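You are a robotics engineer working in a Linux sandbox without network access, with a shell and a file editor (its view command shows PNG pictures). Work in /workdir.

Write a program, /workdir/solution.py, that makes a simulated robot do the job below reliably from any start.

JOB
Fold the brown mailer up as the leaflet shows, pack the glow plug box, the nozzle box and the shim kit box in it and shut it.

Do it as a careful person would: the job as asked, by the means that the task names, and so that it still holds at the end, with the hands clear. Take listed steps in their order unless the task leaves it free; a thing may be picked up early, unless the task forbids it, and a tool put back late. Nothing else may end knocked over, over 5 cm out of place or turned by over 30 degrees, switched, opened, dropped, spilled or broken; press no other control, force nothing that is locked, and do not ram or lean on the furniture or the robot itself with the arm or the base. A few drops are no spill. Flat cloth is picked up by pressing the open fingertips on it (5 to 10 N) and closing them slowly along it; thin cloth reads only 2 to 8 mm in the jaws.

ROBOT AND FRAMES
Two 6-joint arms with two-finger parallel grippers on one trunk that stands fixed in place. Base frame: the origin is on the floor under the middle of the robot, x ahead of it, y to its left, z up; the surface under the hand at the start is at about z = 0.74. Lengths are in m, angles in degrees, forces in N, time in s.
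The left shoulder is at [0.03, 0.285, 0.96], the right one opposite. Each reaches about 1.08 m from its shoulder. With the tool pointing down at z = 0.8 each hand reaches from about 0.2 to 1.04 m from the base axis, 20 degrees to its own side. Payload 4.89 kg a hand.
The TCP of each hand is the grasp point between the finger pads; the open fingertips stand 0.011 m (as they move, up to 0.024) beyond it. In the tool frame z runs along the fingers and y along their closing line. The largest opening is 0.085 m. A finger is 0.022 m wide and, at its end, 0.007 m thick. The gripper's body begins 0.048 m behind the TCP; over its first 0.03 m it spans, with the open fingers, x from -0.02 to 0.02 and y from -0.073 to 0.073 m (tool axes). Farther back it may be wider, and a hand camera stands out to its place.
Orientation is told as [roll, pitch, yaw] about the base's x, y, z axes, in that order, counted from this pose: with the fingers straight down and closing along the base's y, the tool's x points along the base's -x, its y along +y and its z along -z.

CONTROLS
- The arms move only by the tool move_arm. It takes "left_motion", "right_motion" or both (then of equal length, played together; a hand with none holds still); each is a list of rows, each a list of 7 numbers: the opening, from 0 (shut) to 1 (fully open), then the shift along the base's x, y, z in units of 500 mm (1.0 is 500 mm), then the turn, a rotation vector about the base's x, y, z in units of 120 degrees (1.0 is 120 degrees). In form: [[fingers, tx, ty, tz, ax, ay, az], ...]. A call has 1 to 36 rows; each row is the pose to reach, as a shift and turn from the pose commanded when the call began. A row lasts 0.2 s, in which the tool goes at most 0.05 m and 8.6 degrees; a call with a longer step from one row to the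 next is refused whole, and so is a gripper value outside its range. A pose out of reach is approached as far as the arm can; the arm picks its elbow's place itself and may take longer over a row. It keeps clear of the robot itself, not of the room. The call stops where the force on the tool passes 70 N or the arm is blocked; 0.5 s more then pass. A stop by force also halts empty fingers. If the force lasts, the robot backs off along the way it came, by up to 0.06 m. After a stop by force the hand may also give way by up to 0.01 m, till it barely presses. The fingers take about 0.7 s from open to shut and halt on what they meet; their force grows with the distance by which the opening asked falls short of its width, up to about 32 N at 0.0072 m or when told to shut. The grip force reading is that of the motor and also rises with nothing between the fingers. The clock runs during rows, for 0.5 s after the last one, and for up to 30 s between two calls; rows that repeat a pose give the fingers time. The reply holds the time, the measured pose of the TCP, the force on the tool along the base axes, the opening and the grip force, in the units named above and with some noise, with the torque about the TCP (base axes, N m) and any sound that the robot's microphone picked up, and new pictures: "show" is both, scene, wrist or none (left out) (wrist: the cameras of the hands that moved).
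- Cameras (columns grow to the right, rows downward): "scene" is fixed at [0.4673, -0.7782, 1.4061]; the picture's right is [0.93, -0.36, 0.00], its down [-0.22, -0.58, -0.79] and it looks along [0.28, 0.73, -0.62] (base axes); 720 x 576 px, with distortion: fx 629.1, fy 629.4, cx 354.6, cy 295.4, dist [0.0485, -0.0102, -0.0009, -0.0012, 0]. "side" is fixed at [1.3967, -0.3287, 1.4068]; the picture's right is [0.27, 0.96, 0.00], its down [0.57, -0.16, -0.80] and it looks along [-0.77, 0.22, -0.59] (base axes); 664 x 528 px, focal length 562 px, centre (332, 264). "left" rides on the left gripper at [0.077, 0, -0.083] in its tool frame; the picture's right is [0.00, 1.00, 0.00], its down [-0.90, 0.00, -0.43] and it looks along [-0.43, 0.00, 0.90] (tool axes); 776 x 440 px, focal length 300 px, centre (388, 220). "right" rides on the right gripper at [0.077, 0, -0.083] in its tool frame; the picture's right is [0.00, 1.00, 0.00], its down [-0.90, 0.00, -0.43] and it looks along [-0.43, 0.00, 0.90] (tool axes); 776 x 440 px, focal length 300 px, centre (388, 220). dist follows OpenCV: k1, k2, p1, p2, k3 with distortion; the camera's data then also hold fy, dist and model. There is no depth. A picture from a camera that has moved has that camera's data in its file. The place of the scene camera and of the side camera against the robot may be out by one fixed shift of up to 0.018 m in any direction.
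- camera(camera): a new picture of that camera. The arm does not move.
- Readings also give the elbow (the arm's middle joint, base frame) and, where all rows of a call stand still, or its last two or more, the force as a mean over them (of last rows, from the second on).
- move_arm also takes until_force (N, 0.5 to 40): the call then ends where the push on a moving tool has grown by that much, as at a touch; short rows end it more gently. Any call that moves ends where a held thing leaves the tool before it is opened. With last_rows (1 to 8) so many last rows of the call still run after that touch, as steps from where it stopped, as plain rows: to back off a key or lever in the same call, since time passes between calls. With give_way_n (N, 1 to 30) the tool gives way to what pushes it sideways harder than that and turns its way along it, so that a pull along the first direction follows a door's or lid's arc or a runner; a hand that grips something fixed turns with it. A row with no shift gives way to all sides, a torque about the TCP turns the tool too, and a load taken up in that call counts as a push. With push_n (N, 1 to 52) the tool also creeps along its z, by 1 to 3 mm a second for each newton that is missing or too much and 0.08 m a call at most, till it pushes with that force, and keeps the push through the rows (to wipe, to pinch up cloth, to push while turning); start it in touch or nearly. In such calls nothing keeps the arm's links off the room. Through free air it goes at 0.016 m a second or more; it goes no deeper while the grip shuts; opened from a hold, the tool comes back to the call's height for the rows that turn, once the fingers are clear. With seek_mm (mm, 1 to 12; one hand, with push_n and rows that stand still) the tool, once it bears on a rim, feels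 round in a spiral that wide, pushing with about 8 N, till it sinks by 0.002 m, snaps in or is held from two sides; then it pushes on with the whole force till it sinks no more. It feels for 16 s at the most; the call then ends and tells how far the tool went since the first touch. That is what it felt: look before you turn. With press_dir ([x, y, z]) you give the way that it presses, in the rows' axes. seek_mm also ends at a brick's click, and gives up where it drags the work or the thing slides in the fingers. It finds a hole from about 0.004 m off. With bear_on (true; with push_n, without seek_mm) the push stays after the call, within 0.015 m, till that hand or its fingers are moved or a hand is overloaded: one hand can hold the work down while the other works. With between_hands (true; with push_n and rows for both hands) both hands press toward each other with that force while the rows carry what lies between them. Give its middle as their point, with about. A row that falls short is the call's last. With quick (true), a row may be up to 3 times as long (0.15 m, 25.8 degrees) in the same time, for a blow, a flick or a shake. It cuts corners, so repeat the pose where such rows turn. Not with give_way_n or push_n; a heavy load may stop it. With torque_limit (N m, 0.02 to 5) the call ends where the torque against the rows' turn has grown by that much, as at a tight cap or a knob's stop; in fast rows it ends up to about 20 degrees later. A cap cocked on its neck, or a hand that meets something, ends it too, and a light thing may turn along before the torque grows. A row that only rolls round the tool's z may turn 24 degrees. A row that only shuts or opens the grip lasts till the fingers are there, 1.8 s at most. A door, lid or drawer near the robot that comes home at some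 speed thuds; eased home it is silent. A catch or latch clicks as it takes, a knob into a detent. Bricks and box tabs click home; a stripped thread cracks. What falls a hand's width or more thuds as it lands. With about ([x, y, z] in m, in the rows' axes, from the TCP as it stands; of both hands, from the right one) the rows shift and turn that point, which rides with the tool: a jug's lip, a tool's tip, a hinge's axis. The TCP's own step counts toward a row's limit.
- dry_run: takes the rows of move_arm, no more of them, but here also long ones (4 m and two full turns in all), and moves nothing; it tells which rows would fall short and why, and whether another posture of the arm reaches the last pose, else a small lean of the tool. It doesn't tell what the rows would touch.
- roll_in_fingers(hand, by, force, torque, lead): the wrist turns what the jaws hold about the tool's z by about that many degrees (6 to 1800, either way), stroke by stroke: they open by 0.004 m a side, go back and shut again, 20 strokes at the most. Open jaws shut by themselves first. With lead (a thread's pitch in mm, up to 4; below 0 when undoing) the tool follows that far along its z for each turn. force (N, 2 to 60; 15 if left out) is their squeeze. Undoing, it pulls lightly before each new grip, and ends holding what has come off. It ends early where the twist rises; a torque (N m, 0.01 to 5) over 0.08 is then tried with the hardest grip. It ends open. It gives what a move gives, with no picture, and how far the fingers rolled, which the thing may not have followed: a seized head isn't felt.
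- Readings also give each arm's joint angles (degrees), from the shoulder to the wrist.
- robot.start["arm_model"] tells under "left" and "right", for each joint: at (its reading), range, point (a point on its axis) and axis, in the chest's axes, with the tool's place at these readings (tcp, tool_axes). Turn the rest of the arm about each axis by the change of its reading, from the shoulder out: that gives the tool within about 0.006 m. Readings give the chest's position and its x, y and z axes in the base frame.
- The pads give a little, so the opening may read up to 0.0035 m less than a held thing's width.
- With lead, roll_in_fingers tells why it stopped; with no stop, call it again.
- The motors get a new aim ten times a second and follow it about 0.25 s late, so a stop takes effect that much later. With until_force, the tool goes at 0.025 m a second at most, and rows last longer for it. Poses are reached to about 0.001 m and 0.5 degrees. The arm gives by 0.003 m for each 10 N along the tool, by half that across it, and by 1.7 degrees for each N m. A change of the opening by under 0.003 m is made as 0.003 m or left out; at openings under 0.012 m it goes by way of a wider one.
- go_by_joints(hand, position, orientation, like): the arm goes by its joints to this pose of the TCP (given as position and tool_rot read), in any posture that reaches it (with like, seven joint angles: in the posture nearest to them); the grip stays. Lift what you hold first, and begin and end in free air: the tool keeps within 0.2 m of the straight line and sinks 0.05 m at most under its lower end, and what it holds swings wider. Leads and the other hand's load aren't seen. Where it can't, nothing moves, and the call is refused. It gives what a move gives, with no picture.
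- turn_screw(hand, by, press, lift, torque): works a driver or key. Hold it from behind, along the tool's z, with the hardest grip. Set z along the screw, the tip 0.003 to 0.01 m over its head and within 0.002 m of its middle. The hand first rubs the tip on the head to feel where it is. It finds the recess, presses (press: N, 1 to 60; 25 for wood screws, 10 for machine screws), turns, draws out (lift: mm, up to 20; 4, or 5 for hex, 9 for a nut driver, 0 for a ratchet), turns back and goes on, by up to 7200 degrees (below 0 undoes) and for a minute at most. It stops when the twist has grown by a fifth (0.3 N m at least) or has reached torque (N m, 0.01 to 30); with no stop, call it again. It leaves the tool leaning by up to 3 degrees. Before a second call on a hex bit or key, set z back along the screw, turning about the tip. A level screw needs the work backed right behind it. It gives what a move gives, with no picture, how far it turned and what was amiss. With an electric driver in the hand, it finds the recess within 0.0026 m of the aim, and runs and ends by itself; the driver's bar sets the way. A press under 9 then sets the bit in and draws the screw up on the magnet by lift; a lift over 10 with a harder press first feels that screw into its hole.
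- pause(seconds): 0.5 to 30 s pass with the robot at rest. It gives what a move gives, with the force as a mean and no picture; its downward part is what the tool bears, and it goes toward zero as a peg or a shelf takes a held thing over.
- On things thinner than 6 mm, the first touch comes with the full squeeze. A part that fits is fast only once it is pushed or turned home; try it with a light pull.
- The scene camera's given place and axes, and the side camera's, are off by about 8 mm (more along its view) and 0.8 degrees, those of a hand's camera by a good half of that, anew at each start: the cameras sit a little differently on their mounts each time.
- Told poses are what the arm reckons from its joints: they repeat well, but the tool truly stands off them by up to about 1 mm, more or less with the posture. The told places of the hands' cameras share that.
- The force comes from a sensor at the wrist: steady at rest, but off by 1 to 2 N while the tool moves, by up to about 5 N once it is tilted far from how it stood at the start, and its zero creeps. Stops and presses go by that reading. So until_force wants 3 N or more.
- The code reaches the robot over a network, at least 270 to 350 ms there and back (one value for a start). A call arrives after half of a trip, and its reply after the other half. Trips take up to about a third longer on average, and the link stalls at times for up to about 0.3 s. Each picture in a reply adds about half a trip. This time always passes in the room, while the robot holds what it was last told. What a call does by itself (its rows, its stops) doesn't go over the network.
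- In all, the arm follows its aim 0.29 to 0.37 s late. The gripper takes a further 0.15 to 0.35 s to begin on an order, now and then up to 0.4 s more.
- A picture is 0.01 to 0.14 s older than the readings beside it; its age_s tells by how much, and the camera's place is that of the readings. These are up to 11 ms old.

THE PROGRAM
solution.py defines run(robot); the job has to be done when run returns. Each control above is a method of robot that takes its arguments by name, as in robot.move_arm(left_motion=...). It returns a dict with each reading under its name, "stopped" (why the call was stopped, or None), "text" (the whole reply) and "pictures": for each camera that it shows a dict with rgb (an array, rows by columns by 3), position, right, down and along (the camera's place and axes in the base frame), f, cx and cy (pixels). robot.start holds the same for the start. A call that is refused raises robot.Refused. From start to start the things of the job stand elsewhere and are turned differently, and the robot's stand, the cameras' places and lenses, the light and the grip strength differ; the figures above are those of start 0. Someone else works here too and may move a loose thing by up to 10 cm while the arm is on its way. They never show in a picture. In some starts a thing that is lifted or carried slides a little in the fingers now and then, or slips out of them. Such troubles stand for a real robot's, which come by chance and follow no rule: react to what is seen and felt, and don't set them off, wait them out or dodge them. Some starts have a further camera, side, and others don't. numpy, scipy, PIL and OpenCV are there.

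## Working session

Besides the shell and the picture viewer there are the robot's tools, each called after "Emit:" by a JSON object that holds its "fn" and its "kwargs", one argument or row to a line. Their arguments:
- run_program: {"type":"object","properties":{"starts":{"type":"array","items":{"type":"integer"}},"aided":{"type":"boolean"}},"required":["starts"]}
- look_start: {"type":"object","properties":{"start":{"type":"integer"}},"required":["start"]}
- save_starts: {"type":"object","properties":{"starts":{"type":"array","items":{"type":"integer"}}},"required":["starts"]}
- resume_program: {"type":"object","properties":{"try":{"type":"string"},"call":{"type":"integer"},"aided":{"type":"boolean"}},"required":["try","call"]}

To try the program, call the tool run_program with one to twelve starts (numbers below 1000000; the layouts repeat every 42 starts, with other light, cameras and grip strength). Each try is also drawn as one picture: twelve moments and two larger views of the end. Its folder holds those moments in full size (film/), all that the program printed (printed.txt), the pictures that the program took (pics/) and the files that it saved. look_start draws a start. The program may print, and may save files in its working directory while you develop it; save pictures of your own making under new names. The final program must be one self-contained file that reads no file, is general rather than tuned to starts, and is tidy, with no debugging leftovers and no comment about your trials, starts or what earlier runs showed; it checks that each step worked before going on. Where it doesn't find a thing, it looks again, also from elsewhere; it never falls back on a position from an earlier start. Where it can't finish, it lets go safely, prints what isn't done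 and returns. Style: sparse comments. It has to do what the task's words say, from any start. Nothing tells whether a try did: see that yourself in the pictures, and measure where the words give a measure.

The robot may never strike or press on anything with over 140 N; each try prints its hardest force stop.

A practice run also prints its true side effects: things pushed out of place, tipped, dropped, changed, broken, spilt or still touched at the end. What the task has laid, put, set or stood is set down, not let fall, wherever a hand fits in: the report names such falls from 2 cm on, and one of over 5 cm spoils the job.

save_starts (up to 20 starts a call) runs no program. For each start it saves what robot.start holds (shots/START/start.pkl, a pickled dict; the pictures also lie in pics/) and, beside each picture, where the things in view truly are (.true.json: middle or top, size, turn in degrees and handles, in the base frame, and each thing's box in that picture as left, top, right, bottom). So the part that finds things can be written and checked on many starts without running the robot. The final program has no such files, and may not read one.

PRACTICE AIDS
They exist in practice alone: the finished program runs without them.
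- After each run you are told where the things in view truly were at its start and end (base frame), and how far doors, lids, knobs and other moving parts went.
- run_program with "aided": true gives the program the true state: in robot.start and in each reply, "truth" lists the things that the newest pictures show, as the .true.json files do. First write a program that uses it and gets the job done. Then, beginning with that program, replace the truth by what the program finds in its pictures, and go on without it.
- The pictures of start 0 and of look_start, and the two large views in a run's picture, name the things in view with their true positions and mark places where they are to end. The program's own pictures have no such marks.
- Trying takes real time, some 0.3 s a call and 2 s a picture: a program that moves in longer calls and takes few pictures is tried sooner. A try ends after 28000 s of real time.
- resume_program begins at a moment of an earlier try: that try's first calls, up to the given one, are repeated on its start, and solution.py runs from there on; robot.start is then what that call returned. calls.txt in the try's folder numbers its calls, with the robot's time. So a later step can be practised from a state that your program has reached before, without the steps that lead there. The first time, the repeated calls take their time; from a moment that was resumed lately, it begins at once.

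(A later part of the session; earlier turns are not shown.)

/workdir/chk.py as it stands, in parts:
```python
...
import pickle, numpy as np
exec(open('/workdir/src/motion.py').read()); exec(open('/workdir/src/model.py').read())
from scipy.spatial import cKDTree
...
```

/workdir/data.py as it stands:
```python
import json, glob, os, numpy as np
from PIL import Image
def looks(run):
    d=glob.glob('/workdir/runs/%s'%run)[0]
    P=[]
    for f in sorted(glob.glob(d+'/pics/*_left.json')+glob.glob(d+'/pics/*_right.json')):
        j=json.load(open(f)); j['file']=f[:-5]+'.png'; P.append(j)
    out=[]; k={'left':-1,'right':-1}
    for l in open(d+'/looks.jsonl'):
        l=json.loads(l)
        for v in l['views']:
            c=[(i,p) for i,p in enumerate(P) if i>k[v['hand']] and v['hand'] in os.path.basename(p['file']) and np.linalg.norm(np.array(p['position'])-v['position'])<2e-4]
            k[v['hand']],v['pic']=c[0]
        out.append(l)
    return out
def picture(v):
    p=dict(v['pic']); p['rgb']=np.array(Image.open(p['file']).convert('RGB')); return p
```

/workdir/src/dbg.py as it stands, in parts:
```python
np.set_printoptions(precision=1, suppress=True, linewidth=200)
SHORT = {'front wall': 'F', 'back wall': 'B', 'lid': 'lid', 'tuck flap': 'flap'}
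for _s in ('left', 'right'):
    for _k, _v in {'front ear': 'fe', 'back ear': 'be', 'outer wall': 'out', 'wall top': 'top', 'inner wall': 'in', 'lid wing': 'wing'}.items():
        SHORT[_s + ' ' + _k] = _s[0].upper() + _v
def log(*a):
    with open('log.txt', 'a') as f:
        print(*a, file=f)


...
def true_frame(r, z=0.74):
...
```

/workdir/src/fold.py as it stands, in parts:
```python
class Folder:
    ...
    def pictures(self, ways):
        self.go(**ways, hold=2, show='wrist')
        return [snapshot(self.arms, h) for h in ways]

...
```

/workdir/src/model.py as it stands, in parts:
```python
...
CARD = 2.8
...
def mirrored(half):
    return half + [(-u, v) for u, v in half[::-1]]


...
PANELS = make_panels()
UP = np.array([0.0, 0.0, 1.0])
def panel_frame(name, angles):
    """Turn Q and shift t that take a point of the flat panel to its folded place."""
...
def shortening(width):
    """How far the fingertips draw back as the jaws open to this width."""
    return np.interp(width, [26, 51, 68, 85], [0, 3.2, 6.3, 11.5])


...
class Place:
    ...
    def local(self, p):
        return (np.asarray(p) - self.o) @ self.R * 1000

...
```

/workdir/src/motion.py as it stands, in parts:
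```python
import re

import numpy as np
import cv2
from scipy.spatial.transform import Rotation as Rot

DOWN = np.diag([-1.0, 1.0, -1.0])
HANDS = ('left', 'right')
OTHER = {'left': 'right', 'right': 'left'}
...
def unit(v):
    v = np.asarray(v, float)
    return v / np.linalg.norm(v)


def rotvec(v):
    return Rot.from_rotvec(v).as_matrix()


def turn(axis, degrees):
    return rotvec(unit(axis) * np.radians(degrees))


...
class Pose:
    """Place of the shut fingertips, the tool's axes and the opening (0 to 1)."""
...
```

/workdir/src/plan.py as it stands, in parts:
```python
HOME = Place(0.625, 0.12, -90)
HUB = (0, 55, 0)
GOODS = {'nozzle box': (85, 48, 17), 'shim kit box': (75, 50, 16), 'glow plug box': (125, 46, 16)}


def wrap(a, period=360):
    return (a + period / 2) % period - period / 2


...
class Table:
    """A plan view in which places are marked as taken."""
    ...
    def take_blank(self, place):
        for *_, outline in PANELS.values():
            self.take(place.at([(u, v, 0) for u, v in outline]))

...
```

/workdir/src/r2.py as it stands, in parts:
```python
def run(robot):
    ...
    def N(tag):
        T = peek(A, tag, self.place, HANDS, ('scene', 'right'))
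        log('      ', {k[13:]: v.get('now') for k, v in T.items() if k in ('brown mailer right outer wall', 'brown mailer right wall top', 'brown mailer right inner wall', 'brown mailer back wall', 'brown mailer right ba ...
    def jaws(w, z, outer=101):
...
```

View /workdir/pics/a.png

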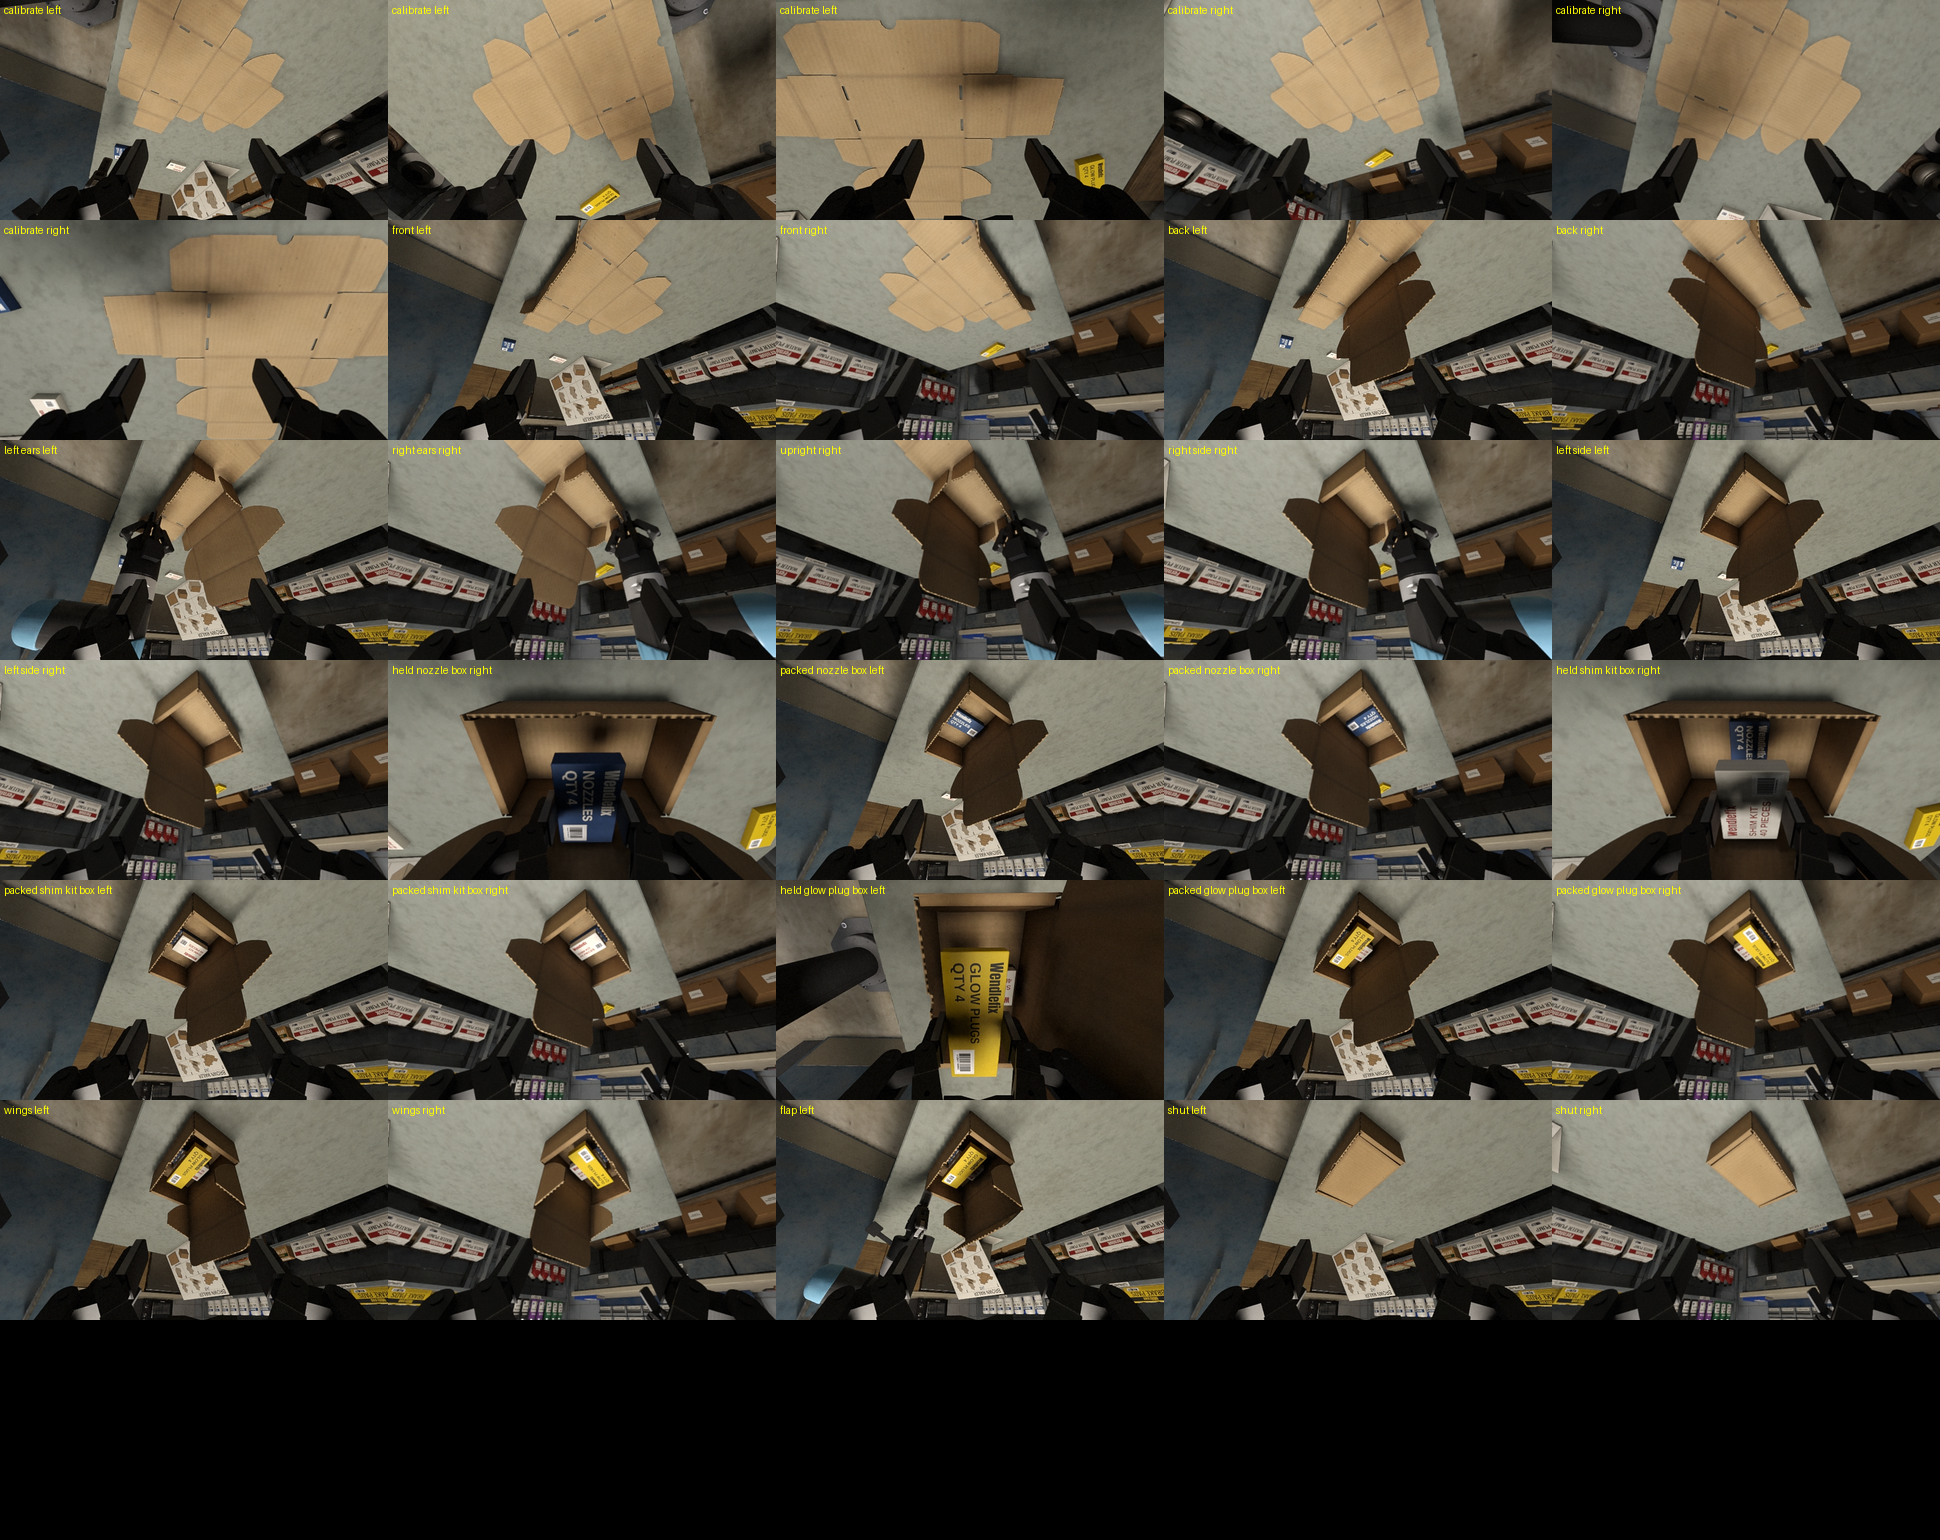

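```bash
cd /workdir; cat > src/eyes.py <<'E'


def pick(image, pixels):
    """The image's values at these places."""
    p = np.ascontiguousarray(pixels, np.float32).reshape(len(pixels), -1, 2)
    return cv2.remap(image, p, None, cv2.INTER_LINEAR, borderMode=cv2.BORDER_CONSTANT).reshape(pixels.shape[:-1] + image.shape[2:])


def ramp(x, middle, width):
    return np.clip((x - middle) / width, -1, 1).astype(np.float32)


def gripper_blocks(grip):
    """Corners of convex blocks that cover a gripper, in mm from the shut fingertips along the tool's axes."""
    k, s = 42.5 * grip, shortening(85 * grip)
    blocks = [[(12, k - 1, k + 15, s - 2), (12, k - 1, k + 15, s + 45)],
              [(16, k - 1, k + 31, s + 42), (20, 5, 66 + k / 3, 88 + k / 2)]]
    blocks = [[(x * a, y * side, -h) for x, *ys, h in b for y in ys for a in (-1, 1)] for b in blocks for side in (-1, 1)]
    body = [[(x, y * a, -h) for x in xs for a in (-1, 1) for h in hs]
            for xs, y, hs in (((-20, 20), 45, (75, 130)), ((-58, 42), 42, (115, 310)), ((40, 105), 18, (110, 155)))]
    return blocks, body


class Camera:
    """What is learnt about a hand's camera: its colour cast, and how it sits on its mount (degrees, mm)."""

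    def __init__(self):
        self.cast, self.mount = None, np.zeros(6)


class View:
    def __init__(self, picture, camera, own, other):
        self.camera, self.f = camera, picture['f']
        self.centre = np.array([picture['cx'], picture['cy']]) - 0.5
        self.told_axes = np.array([picture[k] for k in ('right', 'down', 'along')], float).T
        self.told_place = np.array(picture['position'], float)
        rgb = picture['rgb'].astype(np.float32)
        self.clear = np.zeros(rgb.shape[:2], np.float32)
        self.clear[3:-3, 3:-3] = 1
        for pose, blocks in ((own, gripper_blocks(own.grip)[0]), (other, sum(gripper_blocks(other.grip), []))):
            for corners in blocks:
                self.cover(pose.tip + np.array(corners) @ pose.R.T / 1000)
        table = self.table_colours(rgb)
        if camera.cast is None:
            chroma = np.log((table[:, 0] + 4) / (table[:, 2] + 4))
            likeness = (np.abs(chroma[:, None] - chroma) < 0.04).sum(1) * (chroma < np.median(chroma) + 0.05)
            colour = np.median(table[np.abs(chroma - chroma[likeness.argmax()]) < 0.06], axis=0)
            camera.cast = colour / 140
        self.rgb = cv2.GaussianBlur(rgb / camera.cast.astype(np.float32), (0, 0), 0.7)

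    def cover(self, corners):
        if ((corners - self.told_place) @ self.told_axes[:, 2]).min() > 0.005:
            hull = cv2.convexHull(self.project(corners).clip(-5000, 5000).astype(np.int32))
            cv2.fillConvexPoly(self.clear, hull, 0)
            cv2.polylines(self.clear, [hull], True, 0, 14)

    def table_colours(self, rgb):
        x, y = np.meshgrid(np.arange(0.55, 0.96, 0.015), np.arange(-0.45, 0.46, 0.015))
        pixels = self.project(np.stack([x, y, 0 * x + 0.74], -1).reshape(-1, 3))
        return pick(cv2.blur(rgb, (5, 5)), pixels)[pick(self.clear, pixels) > 0.9]

    def frame(self, mount=None):
        mount = self.camera.mount if mount is None else mount
        return self.told_axes @ rotvec(np.radians(mount[:3])), self.told_place + self.told_axes @ mount[3:] / 1000

    def project(self, points, mount=None):
        axes, eye = self.frame(mount)
        p = (points - eye) @ axes
        return self.f * p[..., :2] / np.maximum(p[..., 2:], 1e-3) + self.centre

    def rays(self, pixels):
        return np.c_[(pixels - self.centre) / self.f, np.ones(len(pixels))] @ self.frame()[0].T

    def likeness(self, colour):
        """From -1 to 1 for each pixel, how much it has this colour; 0 where a gripper hides the view."""
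        r, g, b = np.log(cv2.blur(self.rgb, (3, 3)) + 4).transpose(2, 0, 1)
        yellow = ramp(3 * g - 2 * r - b, 0.3, 0.2)
        if colour == 'brown':
            like = np.minimum(ramp(r - b, 0.3, 0.15), -yellow)
        elif colour == 'yellow':
            like = np.minimum(ramp(r - b, 0.6, 0.2), yellow)
        elif colour == 'blue':
            like = ramp(b - r, 0.3, 0.2)
        else:
            around = cv2.medianBlur(cv2.resize(np.uint8(40 * b), None, fx=0.25, fy=0.25, interpolation=cv2.INTER_AREA), 41)
            like = np.minimum(ramp(b - cv2.resize(around, b.shape[::-1]) / 40, 0.2, 0.12), ramp(b - r, -0.3, 0.1))
        return like * self.clear


TINTS = {'brown': (1, 0, -1), 'yellow': (0, 0.7, -0.7), 'blue': (-0.7, -0.3, 0.7), 'white': (0, 0, 0.7)}


@lru_cache(None)
def rim_of(outline):
    """Points along an outline, its outward normals there, and the half planes that bound it."""
    corners = np.array(outline, float)
    points, normals = [], []
    for a, b in zip(corners, np.roll(corners, -1, 0)):
        n = int(np.linalg.norm(b - a) / 5.5)
        normal = unit([b[1] - a[1], a[0] - b[0]]) * np.sign(cv2.contourArea(np.float32(corners), True))
        points += [a + (b - a) * (i + 0.5) / n for i in range(n)]
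        normals += [normal] * n
    return np.array(points), np.array(normals), ConvexHull(corners).equations


class Shape:
    """Flat faces, each with its turn, shift and outline, standing at a place."""

    def __init__(self, place, frames, outlines, thick, colour):
        self.place, self.frames, self.thick, self.colour = place, frames, thick, colour
        self.rims = [rim_of(tuple(o)) for o in outlines]

    def at(self, face, points):
        Q, t = (np.array(a)[face] for a in zip(*self.frames))
        return self.place.at(np.einsum('nij,nj->ni', Q, points) + t)

    def first_hit(self, view, pixels):
        eye, rays = self.place.local(view.frame()[1]), view.rays(pixels) @ self.place.R
        depths = []
        for (Q, t), (*_, bounds) in zip(self.frames, self.rims):
            e, d = (eye - t) @ Q, rays @ Q
            s = (self.thick / 2 - e[2]) / (d[:, 2] + 1e-9)
            inside = ((e[:2] + s[:, None] * d[:, :2]) @ bounds[:, :2].T + bounds[:, 2]).max(1) < 0.3
            depths.append(np.where(inside & (s > 0), s, np.inf))
        return np.where(np.isfinite(np.min(depths, 0)), np.argmin(depths, 0), -1)

    def edges(self, view):
        """The edges that the view should show: face, point on it, pixel, outward normal, whether it is on the skyline."""
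        face = np.concatenate([np.full(len(r[0]), i) for i, r in enumerate(self.rims)])
        flat, out = (np.vstack([r[i] for r in self.rims]) for i in (0, 1))

        def pixel(p, z):
            return view.project(self.at(face, np.c_[p, np.broadcast_to(z, len(p))]))

        low, high = pixel(flat, 0), pixel(flat, self.thick)
        normal = (pixel(flat + out @ [[0, 1], [-1, 0]], 0) - low) @ [[0, 1], [-1, 0]]
        length = np.linalg.norm(normal, axis=1)
        normal *= (np.sign(((pixel(flat + out, 0) - low) * normal).sum(1)) / (length + 1e-9))[:, None]
        facing = np.array([Q[:, 2] * np.sign((self.place.local(view.frame()[1]) - t) @ Q[:, 2]) for Q, t in self.frames])
        lying = np.array([Q[2, 2] > 0.95 for Q, _ in self.frames])[face]
        z = self.thick * np.where(((high - low) * normal).sum(1) > 0, 1, np.where(lying, 0.8, 0))
        pixels = pixel(flat, z)
        inner, near, far = self.first_hit(view, np.vstack([pixels + k * normal for k in (-4, 2.5, 6)])).reshape(3, -1)
        skyline = far < 0
        shown = (inner == face) & (near == far) & (length > 0.25) & (skyline | ((facing[face] * facing[far]).sum(1) < 0.8))
        shown &= np.minimum(pick(view.clear, pixels + 3 * normal), pick(view.clear, pixels - 3 * normal)) > 0.9
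        return face[shown], np.c_[flat, z][shown], pixels[shown], normal[shown], skyline[shown]

    def steps(self, view, pixels, normal, skyline, reach):
        """Offsets along the normals, and how strong an edge the picture has at each."""
        offsets = np.arange(-reach - 1, reach + 1.1, 0.5)
        if not len(pixels):
            return offsets[2:-2], np.zeros((0, len(offsets) - 4))
        lines = pixels[:, None] + offsets[:, None] * normal[:, None]
        along = (normal @ [[0, 1], [-1, 0]])[:, None]
        colours = np.mean([pick(view.rgb, lines + k * along) for k in (-1.5, 0, 1.5)], axis=0)
        fall = colours[:, :-4] - colours[:, 4:]
        strength = np.where(skyline[:, None], fall @ TINTS[self.colour], 0.5 * np.abs(fall.mean(2)))
        return offsets[2:-2], strength * (pick(view.clear, lines[:, 2:-2]) > 0.9)


def mailer_shape(place, angles):
    return Shape(place, [panel_frame(name, angles) for name in PANELS], [p[3] for p in PANELS.values()], CARD, 'brown')


def box_shape(name, place):
    L, W, H = GOODS[name]
    frames, outlines = [(np.eye(3), H * UP)], [mirrored([(L / 2, -W / 2), (L / 2, W / 2)])]
    for k, (a, b) in enumerate([(L, W), (W, L)] * 2):
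        frames.append((turn(UP, 90 * k) @ turn([1, 0, 0], 90), turn(UP, 90 * k) @ [0, -b / 2, 0]))
        outlines.append(mirrored([(a / 2, 0), (a / 2, H)]))
    return Shape(place, frames, outlines, 0, COLOURS[name])


def fit(views, build, start, spread, reaches=(8, 5, 3, 2, 2), calibrate=False):
    """Varies the numbers that build a shape till its edges lie on those of the pictures.
    Gives the numbers, and for each face the share of its edges that was found and their count."""
    x, n = np.array(start, float), len(start)
    cameras = list(dict.fromkeys(v.camera for v in views)) if calibrate else []
    prior = 1 / np.r_[spread, np.tile([0.5, 0.5, 0.5, 4, 4, 4], len(cameras))]
    for reach in reaches:
        shape, nudged = build(x), [build(x + 0.1 * e) for e in np.eye(n)]
        rows, errors, weights, faces = [], [], [], []
        for view in views:
            face, points, pixels, normal, skyline = shape.edges(view)
            if not len(face):
                continue
            offsets, strength = shape.steps(view, pixels, normal, skyline, reach + 1)
            i, k = np.arange(len(face)), (strength * np.exp(-0.5 * (offsets / (reach + 1)) ** 2))[:, 1:-1].argmax(1) + 1
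            for _ in range(2):
                k = (k + np.sign(strength[i, k + 1] - strength[i, k - 1]).astype(int)
                     * (np.maximum(strength[i, k + 1], strength[i, k - 1]) > strength[i, k])).clip(1, len(offsets) - 2)
            a, b, c = strength[i, k - 1], strength[i, k], strength[i, k + 1]
            errors.append(offsets[k] + 0.25 * (c - a) / np.maximum(2 * b - a - c, 1e-3))
            weights.append(((b >= a) & (b >= c)) * np.clip((b - 3) / 8, 0, 1) * np.where(skyline, 1, 0.4))
            moved = [view.project(s.at(face, points)) for s in nudged]
            moved += [view.project(shape.at(face, points), c.mount + 0.1 * e) if c is view.camera else pixels for c in cameras for e in np.eye(6)]
            rows.append(10 * ((np.array(moved) - pixels) * normal).sum(2).T)
            faces.append(face)
        if not rows:
            return x, np.zeros(len(shape.frames)), np.zeros(len(shape.frames))
        J, error, weight, face = (np.concatenate(a) for a in (rows, errors, weights, faces))
        gone = np.r_[x - start, np.ravel([c.mount for c in cameras])]
        change = np.zeros(len(prior))
        for scale in (reach, reach / 2, reach / 3, reach / 3):
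            w = 0.25 * weight / (1 + ((error - J @ change) / scale) ** 2) ** 2
            change = np.linalg.solve(J.T * w @ J + np.diag(prior ** 2), J.T * w @ error - prior ** 2 * gone)
        x += change[:n]
        for camera, more in zip(cameras, change[n:].reshape(-1, 6)):
            camera.mount += more
    count = np.bincount(face, minlength=len(shape.frames))
    found = np.bincount(face, (weight > 0.05) & (np.abs(error - J @ change) < 1.6), len(count))
    DEBUG.update(views=views, shape=build(x), error=error - J @ change, weight=weight, face=face)  # DBG
    return x, found / np.maximum(count, 1), count


def search(views, colour, inside, outside, xs, ys, yaws, z=0.74):
    """The place at which the inner points have the colour and no group of outer points has it, with a score up to 1."""
    spots = np.stack(np.meshgrid(xs, ys, [z]), -1).reshape(-1, 1, 3)
    points = np.vstack([inside, *outside]) / 1000
    parts = np.cumsum([len(inside), *map(len, outside)])[:-1]
    maps = [(v, np.dstack([v.likeness(colour), v.clear])) for v in views]
    best = (-9, None)
    for yaw in yaws:
        like, seen = sum(pick(m, v.project(spots + points @ turn(UP, yaw).T)) for v, m in maps).transpose(2, 0, 1)
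        within, *around = (p.mean(1) for p in np.split(like / np.maximum(seen, 1), parts, axis=1))
        score = within - np.max(around, axis=0)
        if score.max() > best[0]:
            best = (score.max(), Place(*spots[score.argmax(), 0, :2], yaw, z))
    return best[1], best[0] / 2


def search_blank(views, xs, ys, yaws):
    table = Table()
    table.take_blank(HOME)
    depth = cv2.distanceTransform(1 - table.free, cv2.DIST_L2, 5) - cv2.distanceTransform(table.free, cv2.DIST_L2, 5)
    groups = []
    for ring in (np.abs(depth - 4) < 0.5, np.abs(depth + 4) < 0.5):
        cells = np.argwhere(ring)[:, ::-1] * table.CELL + table.CORNER
        groups.append(HOME.local(np.c_[cells, np.full(len(cells), 0.743)])[::len(cells) // 60])
    return search(views, 'brown', groups[0], groups[1:], xs, ys, yaws)


def search_box(views, name, xs, ys, yaws, z=0.74):
    L, W, H = GOODS[name]
    us, vs = np.linspace(8 - L / 2, L / 2 - 8, 5), np.linspace(8 - W / 2, W / 2 - 8, 3)
    outside = [[(u, s * (W / 2 + 12), H) for u in us] for s in (-1, 1)] + [[(s * (L / 2 + 12), v, H) for v in vs] for s in (-1, 1)]
    return search(views, COLOURS[name], [(u, v, H) for u in us for v in vs], outside, xs, ys, yaws, z)


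def fit_box(views, name, place, reaches=(7, 5, 3, 2)):
    def placed(x):
        return Place(x[0] / 1000, x[1] / 1000, x[2], place.o[2])

    x, share, count = fit(views, lambda x: box_shape(name, placed(x)), [*place.o[:2] * 1000, place.yaw], [15, 15, 15], reaches)
    return placed(x), share[0] * min(1, count[0] / 15)


def fit_mailer(views, place, angles, loose=(), **options):
    """Gives the place, the angles, and the share found of each panel's edges and of all."""
    def unpack(x):
        return Place(x[0] / 1000, x[1] / 1000, x[2]), {**angles, **dict(zip(loose, x[3:]))}

    start = [*place.o[:2] * 1000, place.yaw, *(angles.get(name, 0) for name in loose)]
    spread = [20, 20, 10, *(2 if name in ('lid', 'flap') and abs(angles.get(name, 0)) < 5 else 10 for name in loose)]
    x, share, count = fit(views, lambda x: mailer_shape(*unpack(x)), start, spread, **options)
    return *unpack(x), dict(zip(PANELS, share * np.minimum(1, count / 8))), share @ count / max(count.sum(), 60)


def scan_angle(views, place, angles, name, tries):
    """Of these angles of a panel, the one at which its edges, and those of the panels on it, show best."""
    def rides(panel):
        return panel is not None and (panel == name or rides(PANELS[panel][0]))

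    riders = [i for i, panel in enumerate(PANELS) if rides(panel)]
    scores = []
    for angle in tries:
        shape, found = mailer_shape(place, {**angles, name: angle}), []
        for view in views:
            face, _, *edges = shape.edges(view)
            _, strength = shape.steps(view, *(e[np.isin(face, riders)] for e in edges), 1.5)
            found += list(np.clip(strength.max(1) / 14, 0, 1))
        scores.append(np.sum(np.array(found) - 0.35))
    DEBUG['scores'] = np.array(scores)  # DBG
    return tries[int(np.argmax(scores))]
E
python3 - <<'E'
s=open('/workdir/src/motion.py').read()
s=s.replace("import re\n\nimport numpy as np\nimport cv2\n","import re\nfrom functools import lru_cache\n\nimport cv2\nimport numpy as np\nfrom scipy.spatial import ConvexHull\n")
s=s.replace("    return Rot.from_rotvec(v).as_matrix()","    return cv2.Rodrigues(np.asarray(v, float))[0]")
open('/workdir/src/motion.py','w').write(s)
s=open('/workdir/src/plan.py').read()
s=s.replace("'glow plug box': (125, 46, 16)}\n","'glow plug box': (125, 46, 16)}\nCOLOURS = {'nozzle box': 'blue', 'shim kit box': 'white', 'glow plug box': 'yellow'}\n")
open('/workdir/src/plan.py','w').write(s)
E
cat > vt.py <<'E'
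import sys,time; sys.path.insert(0,'/workdir')
from data import *
DEBUG={}
for f in ('motion','model','plan','eyes','dbg'): exec(open('/workdir/src/%s.py'%f).read())
TN={'front':'front wall','back':'back wall','lid':'lid','flap':'tuck flap'}
for s in ('left','right'):
    for k,v in {'front ear':'front ear','back ear':'back ear','outer':'outer wall','top':'wall top','inner':'inner wall','wing':'lid wing'}.items(): TN[s+' '+k]=s+' '+v
def tang(T): return {k:T['brown mailer '+v]['now'] for k,v in TN.items() if 'brown mailer '+v in T}
def tplace(T): return true_frame({'truth':list(T.values())})
def mkviews(l,cams):
    return [View(picture(v),cams[v['hand']],Pose(*v['hands'][v['hand']]),Pose(*v['hands'][OTHER[v['hand']]])) for v in l['views']]
def diff(a,b): return np.r_[(a.o-b.o)[:2]*1000,wrap(a.yaw-b.yaw)]
def draw(view,shape,sc=2):
    im=cv2.resize(np.uint8((view.rgb*(0.6+0.4*view.clear[...,None])).clip(0,255)),None,fx=sc,fy=sc,interpolation=cv2.INTER_CUBIC)
    for sh in (shape if isinstance(shape,list) else [shape]):
        face,_,px,n,sky=sh.edges(view)
        for p,k in zip(px,sky): cv2.circle(im,tuple(np.round(((p+.5)*sc-.5)*16).astype(int).tolist()),20,(0,255,0) if k else (255,0,255),-1,cv2.LINE_AA,4)
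    return im
def save(ims,cols=1):
    h=max(i.shape[0] for i in ims); w=max(i.shape[1] for i in ims); o=np.zeros((h*((len(ims)+cols-1)//cols),w*cols,3),np.uint8)
    for k,i in enumerate(ims): o[k//cols*h:k//cols*h+i.shape[0],k%cols*w:k%cols*w+i.shape[1]]=i
    Image.fromarray(o).save('/workdir/pics/a.png')
E
cat > v1.py <<'E'
from vt import *
for st in (5,23,7,25,13,34,20,41):
    L=looks('034_start%d'%st); cams={h:Camera() for h in HANDS}
    for l in [l for l in L if l['tag']=='survey'][:2]:
        V=mkviews(l,cams); T=l['truth']; t=time.time()
        p,sc=search_blank(V,np.arange(.42,.9,.015),np.arange(-.25,.32,.015),np.arange(0,360,6)); t1=time.time()-t
        p2,_,sh,al=fit_mailer(V,p,{},reaches=(10,8,5,3,2))
        s='%d blank %.2f %s -> %s %.2f t%.1f'%(st,sc,diff(p,tplace(T)),diff(p2,tplace(T)),al,t1)
        for n in GOODS:
            q,sc=search_box(V,n,np.arange(.45,1.0,.008),np.arange(-.6,.55,.008),np.arange(0,180,15))
            q2,sh=fit_box(V,n,q)
            if n in T:
                d=diff(q2,Place(*T[n]['centre'][:2],T[n]['yaw'])); d[2]=wrap(d[2],180)
            else: d='--'
            s+=' | %s %.2f %s %.2f'%(n[:4],sc,d,sh)
        print(s,'t%.1f'%(time.time()-t))
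E
python3 v1.py
```

```text
5 blank 0.48 [ 5.  -7.  -1.9] -> [ 2.1 -0.6 -1.7] 0.39 t1.0 | nozz 0.64 [ 6.5  3.6 -0. ] 1.00 | shim 0.93 [ 5.5  0.4 -0.1] 0.57 | glow 0.75 [ 3.7  4.  -0.8] 0.64 t2.5
5 blank 0.57 [ 2. -4. -2.] -> [-3.8  0.1 -0.4] 0.49 t1.0 | nozz 0.64 [6.5 4.1 0. ] 1.00 | shim 0.91 [5.6 0.8 0. ] 0.57 | glow 0.76 [-2.   3.1 -0.3] 1.00 t2.4
23 blank 0.47 [ 5.  -1.   2.6] -> [ 3.9 -3.2 -0.1] 0.56 t1.0 | nozz 0.70 [ 2.6 -5.1 -0.4] 1.00 | shim 0.84 [-4.7  1.8 -0.2] 0.73 | glow 0.74 [ 7.7 -1.6 -2.7] 0.66 t2.3
23 blank 0.66 [ 0. -3.  1.] -> [ 5.1 -2.1 -0.4] 0.71 t0.9 | nozz 0.71 [ 2.6 -4.9 -0.3] 1.00 | shim 0.85 [-4.1  1.7 -0.4] 0.70 | glow 0.78 [ 8.9 -4.  -0.9] 1.00 t2.4
7 blank 0.44 [-7.  -1.   2.9] -> [-1.5  2.5 -0.3] 0.68 t1.0 | nozz 0.49 [-1.2  1.8  4.7] 0.43 | shim 0.88 [-3.  -0.9  0.6] 0.70 | glow 0.69 [-1.8 -3.  -0.6] 0.50 t2.6
7 blank 0.55 [-7. -6.  3.] -> [-0.6  2.5 -0.5] 0.57 t1.4 | nozz 0.49 [-1.3  1.7  4.5] 0.44 | shim 0.87 [-2.9 -0.8  0.6] 0.76 | glow 0.85 [-0.2 -5.3 -0.9] 0.97 t3.1
25 blank 0.57 [ 4.  10.   0.5] -> [ 3.1  4.6 -0.2] 0.80 t1.2 | nozz 0.53 [ 5.5  6.9 -7.2] 0.38 | shim 0.96 [ 5.5  3.6 -0.2] 0.58 | glow 0.71 [4.8 3.2 0.3] 0.86 t2.9
25 blank 0.57 [10.  6.  0.] -> [ 3.5  4.  -0.5] 0.80 t1.3 | nozz 0.50 [ 5.5  6.  -6.9] 0.39 | shim 0.94 [ 5.5  3.5 -0.5] 0.58 | glow 0.87 [ 0.1 -0.6 -0.2] 1.00 t3.0
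13 blank 0.64 [-2.   0.  -0.6] -> [-2.3 -2.6  0.2] 0.45 t1.2 | nozz 0.40 [-13.5  10.5  34.8] 0.31 | shim 0.94 [-0.9 -0.8  0.3] 1.00 | glow 0.57 [ -3.4 -10.1  -1.5] 0.47 t2.9
34 blank 0.41 [-3. 13. -2.] -> [ 2.3 -2.5 -0.1] 0.60 t1.2 | nozz 0.75 [ 0.9 -1.4 -0.2] 1.00 | shim 0.74 [-0.  -2.2 -0.7] 0.72 | glow 0.71 [ 4.2 -2.7 -0.4] 0.40 t2.7
34 blank 0.60 [ 5. -2. -2.] -> [ 2.7 -3.2 -0.5] 0.64 t1.1 | nozz 0.78 [ 0.5 -1.7 -0.3] 1.00 | shim 0.78 [-0.2 -2.4 -0.8] 0.74 | glow 0.67 [ 0.9 -4.3  2.8] 0.69 t2.6
20 blank 0.69 [-3.   0.  -0.6] -> [-1.2  3.6 -0.1] 0.76 t1.1 | nozz 0.42 [-9.3  6.9 43.3] 0.23 | shim 0.89 [-2.3 -3.9  0.3] 0.60 | glow 0.85 [ 0.1  3.9 -0.6] 1.00 t2.8
20 blank 0.67 [-1.  -2.  -1.1] -> [-0.2  4.4 -0.2] 0.74 t1.1 | nozz 0.43 [-9.9  7.  43.2] 0.28 | shim 0.89 [-2.8 -4.   0. ] 0.92 | glow 0.82 [ 0.1  3.9 -0.6] 1.00 t2.7
41 blank 0.56 [-7.  -1.  -0.2] -> [-5.6  0.9  0. ] 0.61 t1.3 | nozz 0.81 [-5.5  3.2  0.2] 1.00 | shim 0.90 [-5.   2.1  0.2] 0.80 | glow 0.84 [-0.  -4.4 -0.5] 0.79 t2.9
41 blank 0.51 [ 3.  -9.  -0.7] -> [-0.6 -3.  -0.2] 0.64 t1.2 | nozz 0.80 [-5.8  3.7  0.7] 1.00 | shim 0.90 [-5.1  2.1  0.3] 0.81 | glow 0.66 [-0.2 -4.4 -0.2] 0.94 t2.9
```

```bash
cd /workdir
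cat > v2.py <<'E'
from vt import *
ims=[]
for st in (13,20):
    L=looks('034_start%d'%st); cams={h:Camera() for h in HANDS}
    V=mkviews(L[0],cams); T=L[0]['truth']
    for v in V: ims.append(draw(v,[mailer_shape(tplace(T),{})]+[box_shape(n,Place(*T[n]['centre'][:2],T[n]['yaw'])) for n in GOODS if n in T],1))
    print(T['nozzle box'])
save(ims,2)
E
python3 v2.py
```

```text
{'name': 'nozzle box', 'centre': [0.812, -0.338, 0.748], 'size': [0.085, 0.048, 0.017], 'yaw': -156.0, 'tilt': 0, 'foot_top_z': [0.74, 0.757]}
{'name': 'nozzle box', 'centre': [0.747, -0.343, 0.748], 'size': [0.085, 0.048, 0.017], 'yaw': 53.0, 'tilt': 0, 'foot_top_z': [0.74, 0.757]}
```

View /workdir/pics/a.png

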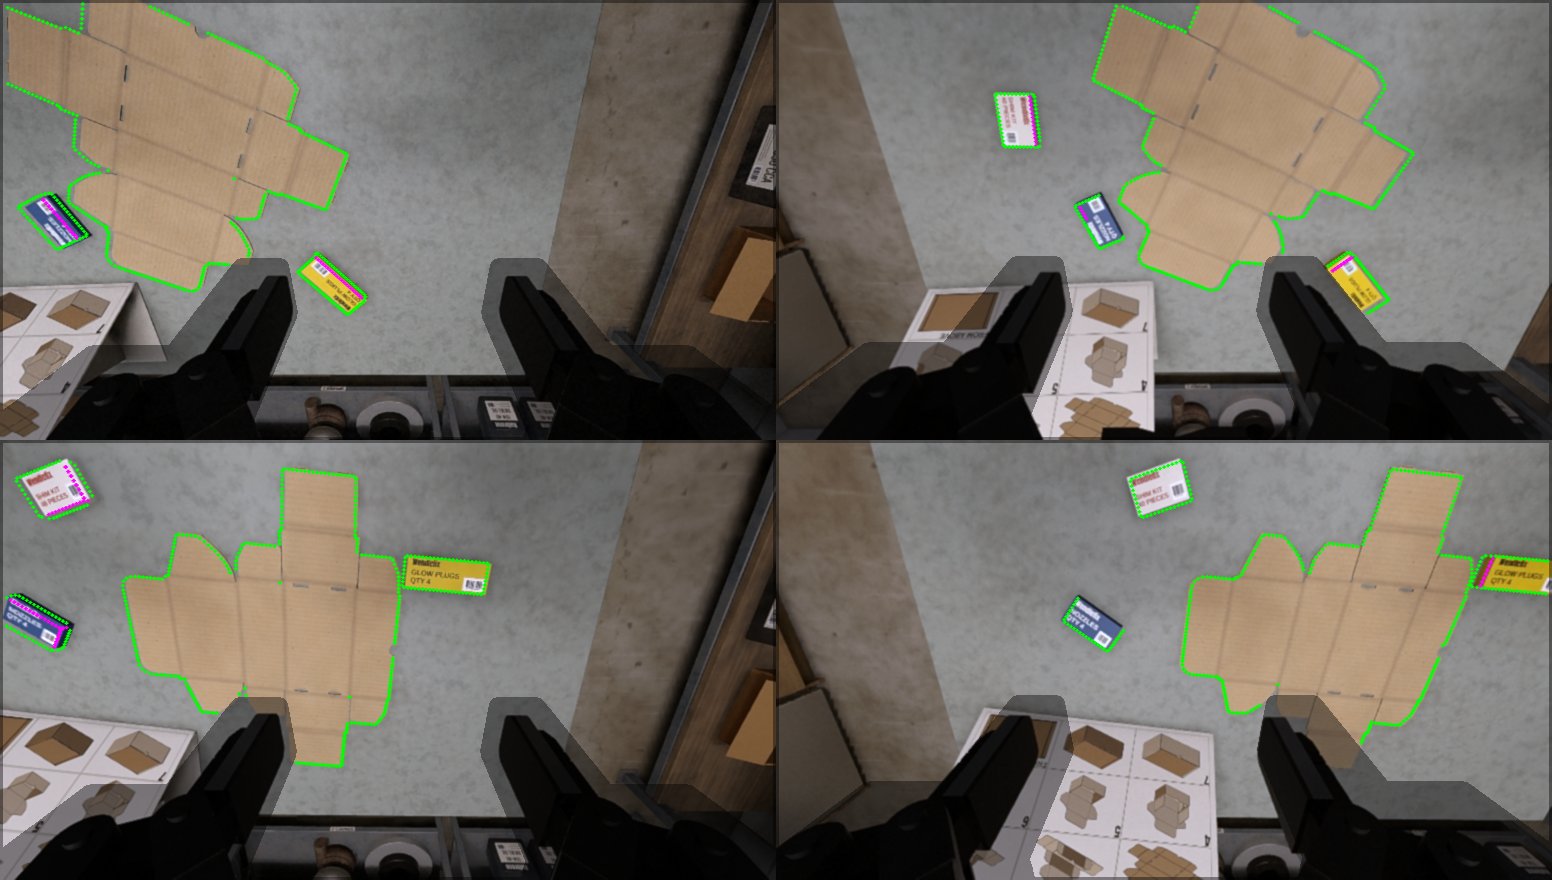

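```bash
cd /workdir; python3 - <<'E'
s=open('/workdir/src/eyes.py').read()
s=s.replace("""        return like * self.clear

""","""        if colour != 'brown':
            # Fills in the print on a box.
            size = int(self.f * 0.011 / (self.told_place[2] - 0.74)) * 2 + 1
            like = cv2.morphologyEx(cv2.medianBlur(like, 3), cv2.MORPH_CLOSE, cv2.getStructuringElement(cv2.MORPH_ELLIPSE, (size, size)))
        return like * self.clear

""")
s=s.replace("""    outside = [[(u, s * (W / 2 + 12), H) for u in us] for s in (-1, 1)] + [[(s * (L / 2 + 12), v, H) for v in vs] for s in (-1, 1)]
    return search(views, COLOURS[name], [(u, v, H) for u in us for v in vs], outside, xs, ys, yaws, z)""",
"""    h = H if COLOURS[name] == 'white' else 0.6 * H
    outside = [[(u, s * (W / 2 + 13), h) for u in us] for s in (-1, 1)] + [[(s * (L / 2 + 13), v, h) for v in vs] for s in (-1, 1)]
    return search(views, COLOURS[name], [(u, v, h) for u in us for v in vs], outside, xs, ys, yaws, z)""")
open('/workdir/src/eyes.py','w').write(s)
E
python3 v1.py | cut -d'|' -f2-
cat > v3.py <<'E'
from vt import *
C={}
for st in (5,23,7,25,34,20,41):
    L=looks('034_start%d'%st); cams={h:Camera() for h in HANDS}
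    S=[l for l in L if l['tag']=='survey']; mkviews(S[0],cams); VS=mkviews(S[-1],cams)
    l=[l for l in L if l['tag']=='calibrate'][0]; V=mkviews(l,cams); T=l['truth']; t=time.time()
    p,_,sh,al=fit_mailer(VS,tplace(T),{},reaches=(10,8,5,3,2))
    p,_,sh,al=fit_mailer(V+VS,p,{},reaches=(10,8,5,3,2,2,2),calibrate=True)
    e,w=DEBUG['error'],DEBUG['weight']; ok=(w>.05)&(abs(e)<2)
    print(st,diff(p,tplace(T)),'%.2f rms %.2f mean %.2f n%d'%(al,e[ok].std(),e[ok].mean(),len(e)),[np.round(c.mount,2).tolist() for c in cams.values()],'t%.1f'%(time.time()-t))
    C[st]=cams
    if st==25:
        print({n:round(float(np.median(e[ok&(DEBUG['face']==i)])),2) for i,n in enumerate(PANELS) if (ok&(DEBUG['face']==i)).sum()>5})
        save([draw(V[2],DEBUG['shape'])])
import pickle; pickle.dump({k:{h:(c.cast,c.mount) for h,c in v.items()} for k,v in C.items()},open('cams.pkl','wb'))
E
python3 v3.py
```

```text
 nozz 0.79 [6.5 3.5 0.1] 1.00 | shim 0.99 [ 5.5  0.4 -0.1] 0.57 | glow 0.76 [6.7 2.3 4.2] 0.50 t2.8
 nozz 0.79 [6.5 4.1 0.1] 1.00 | shim 0.99 [5.6 0.8 0. ] 0.57 | glow 0.87 [-1.9  3.2 -0.3] 1.00 t2.8
 nozz 0.79 [ 2.6 -5.2 -0.4] 1.00 | shim 0.82 [-4.7  1.8 -0.2] 0.73 | glow 0.83 [ 7.7 -1.5 -2.7] 0.65 t2.7
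 nozz 0.78 [ 2.6 -5.  -0.3] 1.00 | shim 0.85 [  6.5   0.3 -12.1] 0.26 | glow 0.90 [ 8.9 -4.1 -0.9] 1.00 t2.6
 nozz 0.75 [-3.9 -0.1 -0.1] 0.68 | shim 0.94 [-3.  -0.9  0.6] 0.70 | glow 0.71 [-0.3  9.9 -0. ] 0.60 t2.5
 nozz 0.75 [-3.9  0.2 -0. ] 0.71 | shim 0.98 [-2.9 -0.8  0.6] 0.76 | glow 0.84 [-0.2 -5.3 -0.9] 0.97 t2.7
 nozz 0.77 [ 5.5  6.3 -7. ] 0.39 | shim 0.97 [ 5.5  3.6 -0.2] 0.58 | glow 0.85 [4.9 3.3 0.3] 0.86 t2.8
 nozz 0.78 [ 5.5  5.8 -6.9] 0.41 | shim 0.99 [ 5.5  3.5 -0.5] 0.58 | glow 0.94 [ 0.1 -0.6 -0.2] 1.00 t2.9
 nozz 0.65 [ 0.3 10.2  0.9] 0.64 | shim 1.00 [-0.9 -0.8  0.3] 1.00 | glow 0.72 [-1.4  3.4 -0.2] 0.47 t3.0
 nozz 0.89 [ 0.9 -1.6 -0.2] 1.00 | shim 0.90 [-0.  -2.2 -0.7] 0.72 | glow 0.79 [-1.   1.9  0.3] 0.62 t3.0
 nozz 0.88 [ 0.5 -1.9 -0.3] 1.00 | shim 0.94 [-0.2 -2.4 -0.8] 0.74 | glow 0.71 [ 0.9 -4.3  2.8] 0.69 t3.0
 nozz 0.67 [-4.   6.5  0.7] 0.46 | shim 1.00 [-2.3 -3.9  0.3] 0.60 | glow 0.88 [ 0.1  4.  -0.6] 1.00 t2.4
 nozz 0.67 [-3.8  6.   0.4] 0.43 | shim 0.98 [-2.8 -4.   0. ] 0.92 | glow 0.92 [ 0.1  4.  -0.6] 1.00 t2.5
 nozz 0.93 [-5.6  3.8  1. ] 0.97 | shim 1.00 [-5.   2.1  0.2] 0.80 | glow 0.82 [-7.  -0.8 -0.5] 0.59 t2.4
 nozz 0.93 [-5.8  4.   1.2] 1.00 | shim 1.00 [-5.1  2.1  0.3] 0.81 | glow 0.66 [-0.2 -4.4 -0.2] 0.94 t2.6
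5 [ 1.3  0.4 -0.1] 0.99 rms 0.46 mean 0.07 n1790 [[0.24, -0.2, -0.09, 0.8, 5.18, 6.71], [0.56, -0.06, -0.12, 0.11, -0.16, -4.0]] t0.6
23 [ 0.7  0.2 -0.1] 0.99 rms 0.42 mean 0.05 n1846 [[0.66, -0.4, -0.4, 5.49, -0.38, -8.09], [0.44, 0.3, -0.06, 1.28, 0.02, 1.01]] t0.5
7 [ 0.3  0.8 -0.2] 0.98 rms 0.46 mean 0.09 n1779 [[-0.14, -0.01, -0.18, 1.63, 0.91, -6.34], [-0.13, -0.26, 0.04, 2.36, -0.05, 7.06]] t0.6
25 [-0.2  0.6  0.1] 0.99 rms 0.45 mean 0.04 n1803 [[0.18, -0.18, 0.39, -2.29, -0.97, -7.29], [0.28, 0.08, -0.32, -3.78, 0.75, -0.23]] t0.6
{'front': 0.02, 'back': 0.23, 'lid': 0.44, 'flap': -0.03, 'left front ear': -0.01, 'left back ear': -0.28, 'left wing': 0.32, 'left outer': 0.2, 'left top': -0.02, 'left inner': -0.06, 'right front ear': -0.12, 'right back ear': -0.17, 'right wing': 0.19, 'right outer': 0.2, 'right top': -0.01, 'right inner': -0.07}
34 [ 0.1  0.1 -0. ] 0.97 rms 0.58 mean 0.04 n1797 [[0.24, -0.24, 0.09, -0.94, 1.28, -7.22], [0.34, 0.29, -0.13, 0.67, 1.9, -0.53]] t0.6
20 [0.6 0.5 0. ] 0.99 rms 0.46 mean 0.09 n1756 [[0.19, -0.39, -0.33, 0.1, 2.43, 1.66], [0.05, -0.39, -0.21, 7.27, 1.11, 5.13]] t0.6
41 [-0.7  0.3 -0. ] 0.98 rms 0.50 mean 0.09 n1779 [[0.17, 0.24, -0.02, 1.82, 2.53, -1.23], [-0.38, -0.19, -0.03, -0.03, 2.0, -0.57]] t0.6
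```

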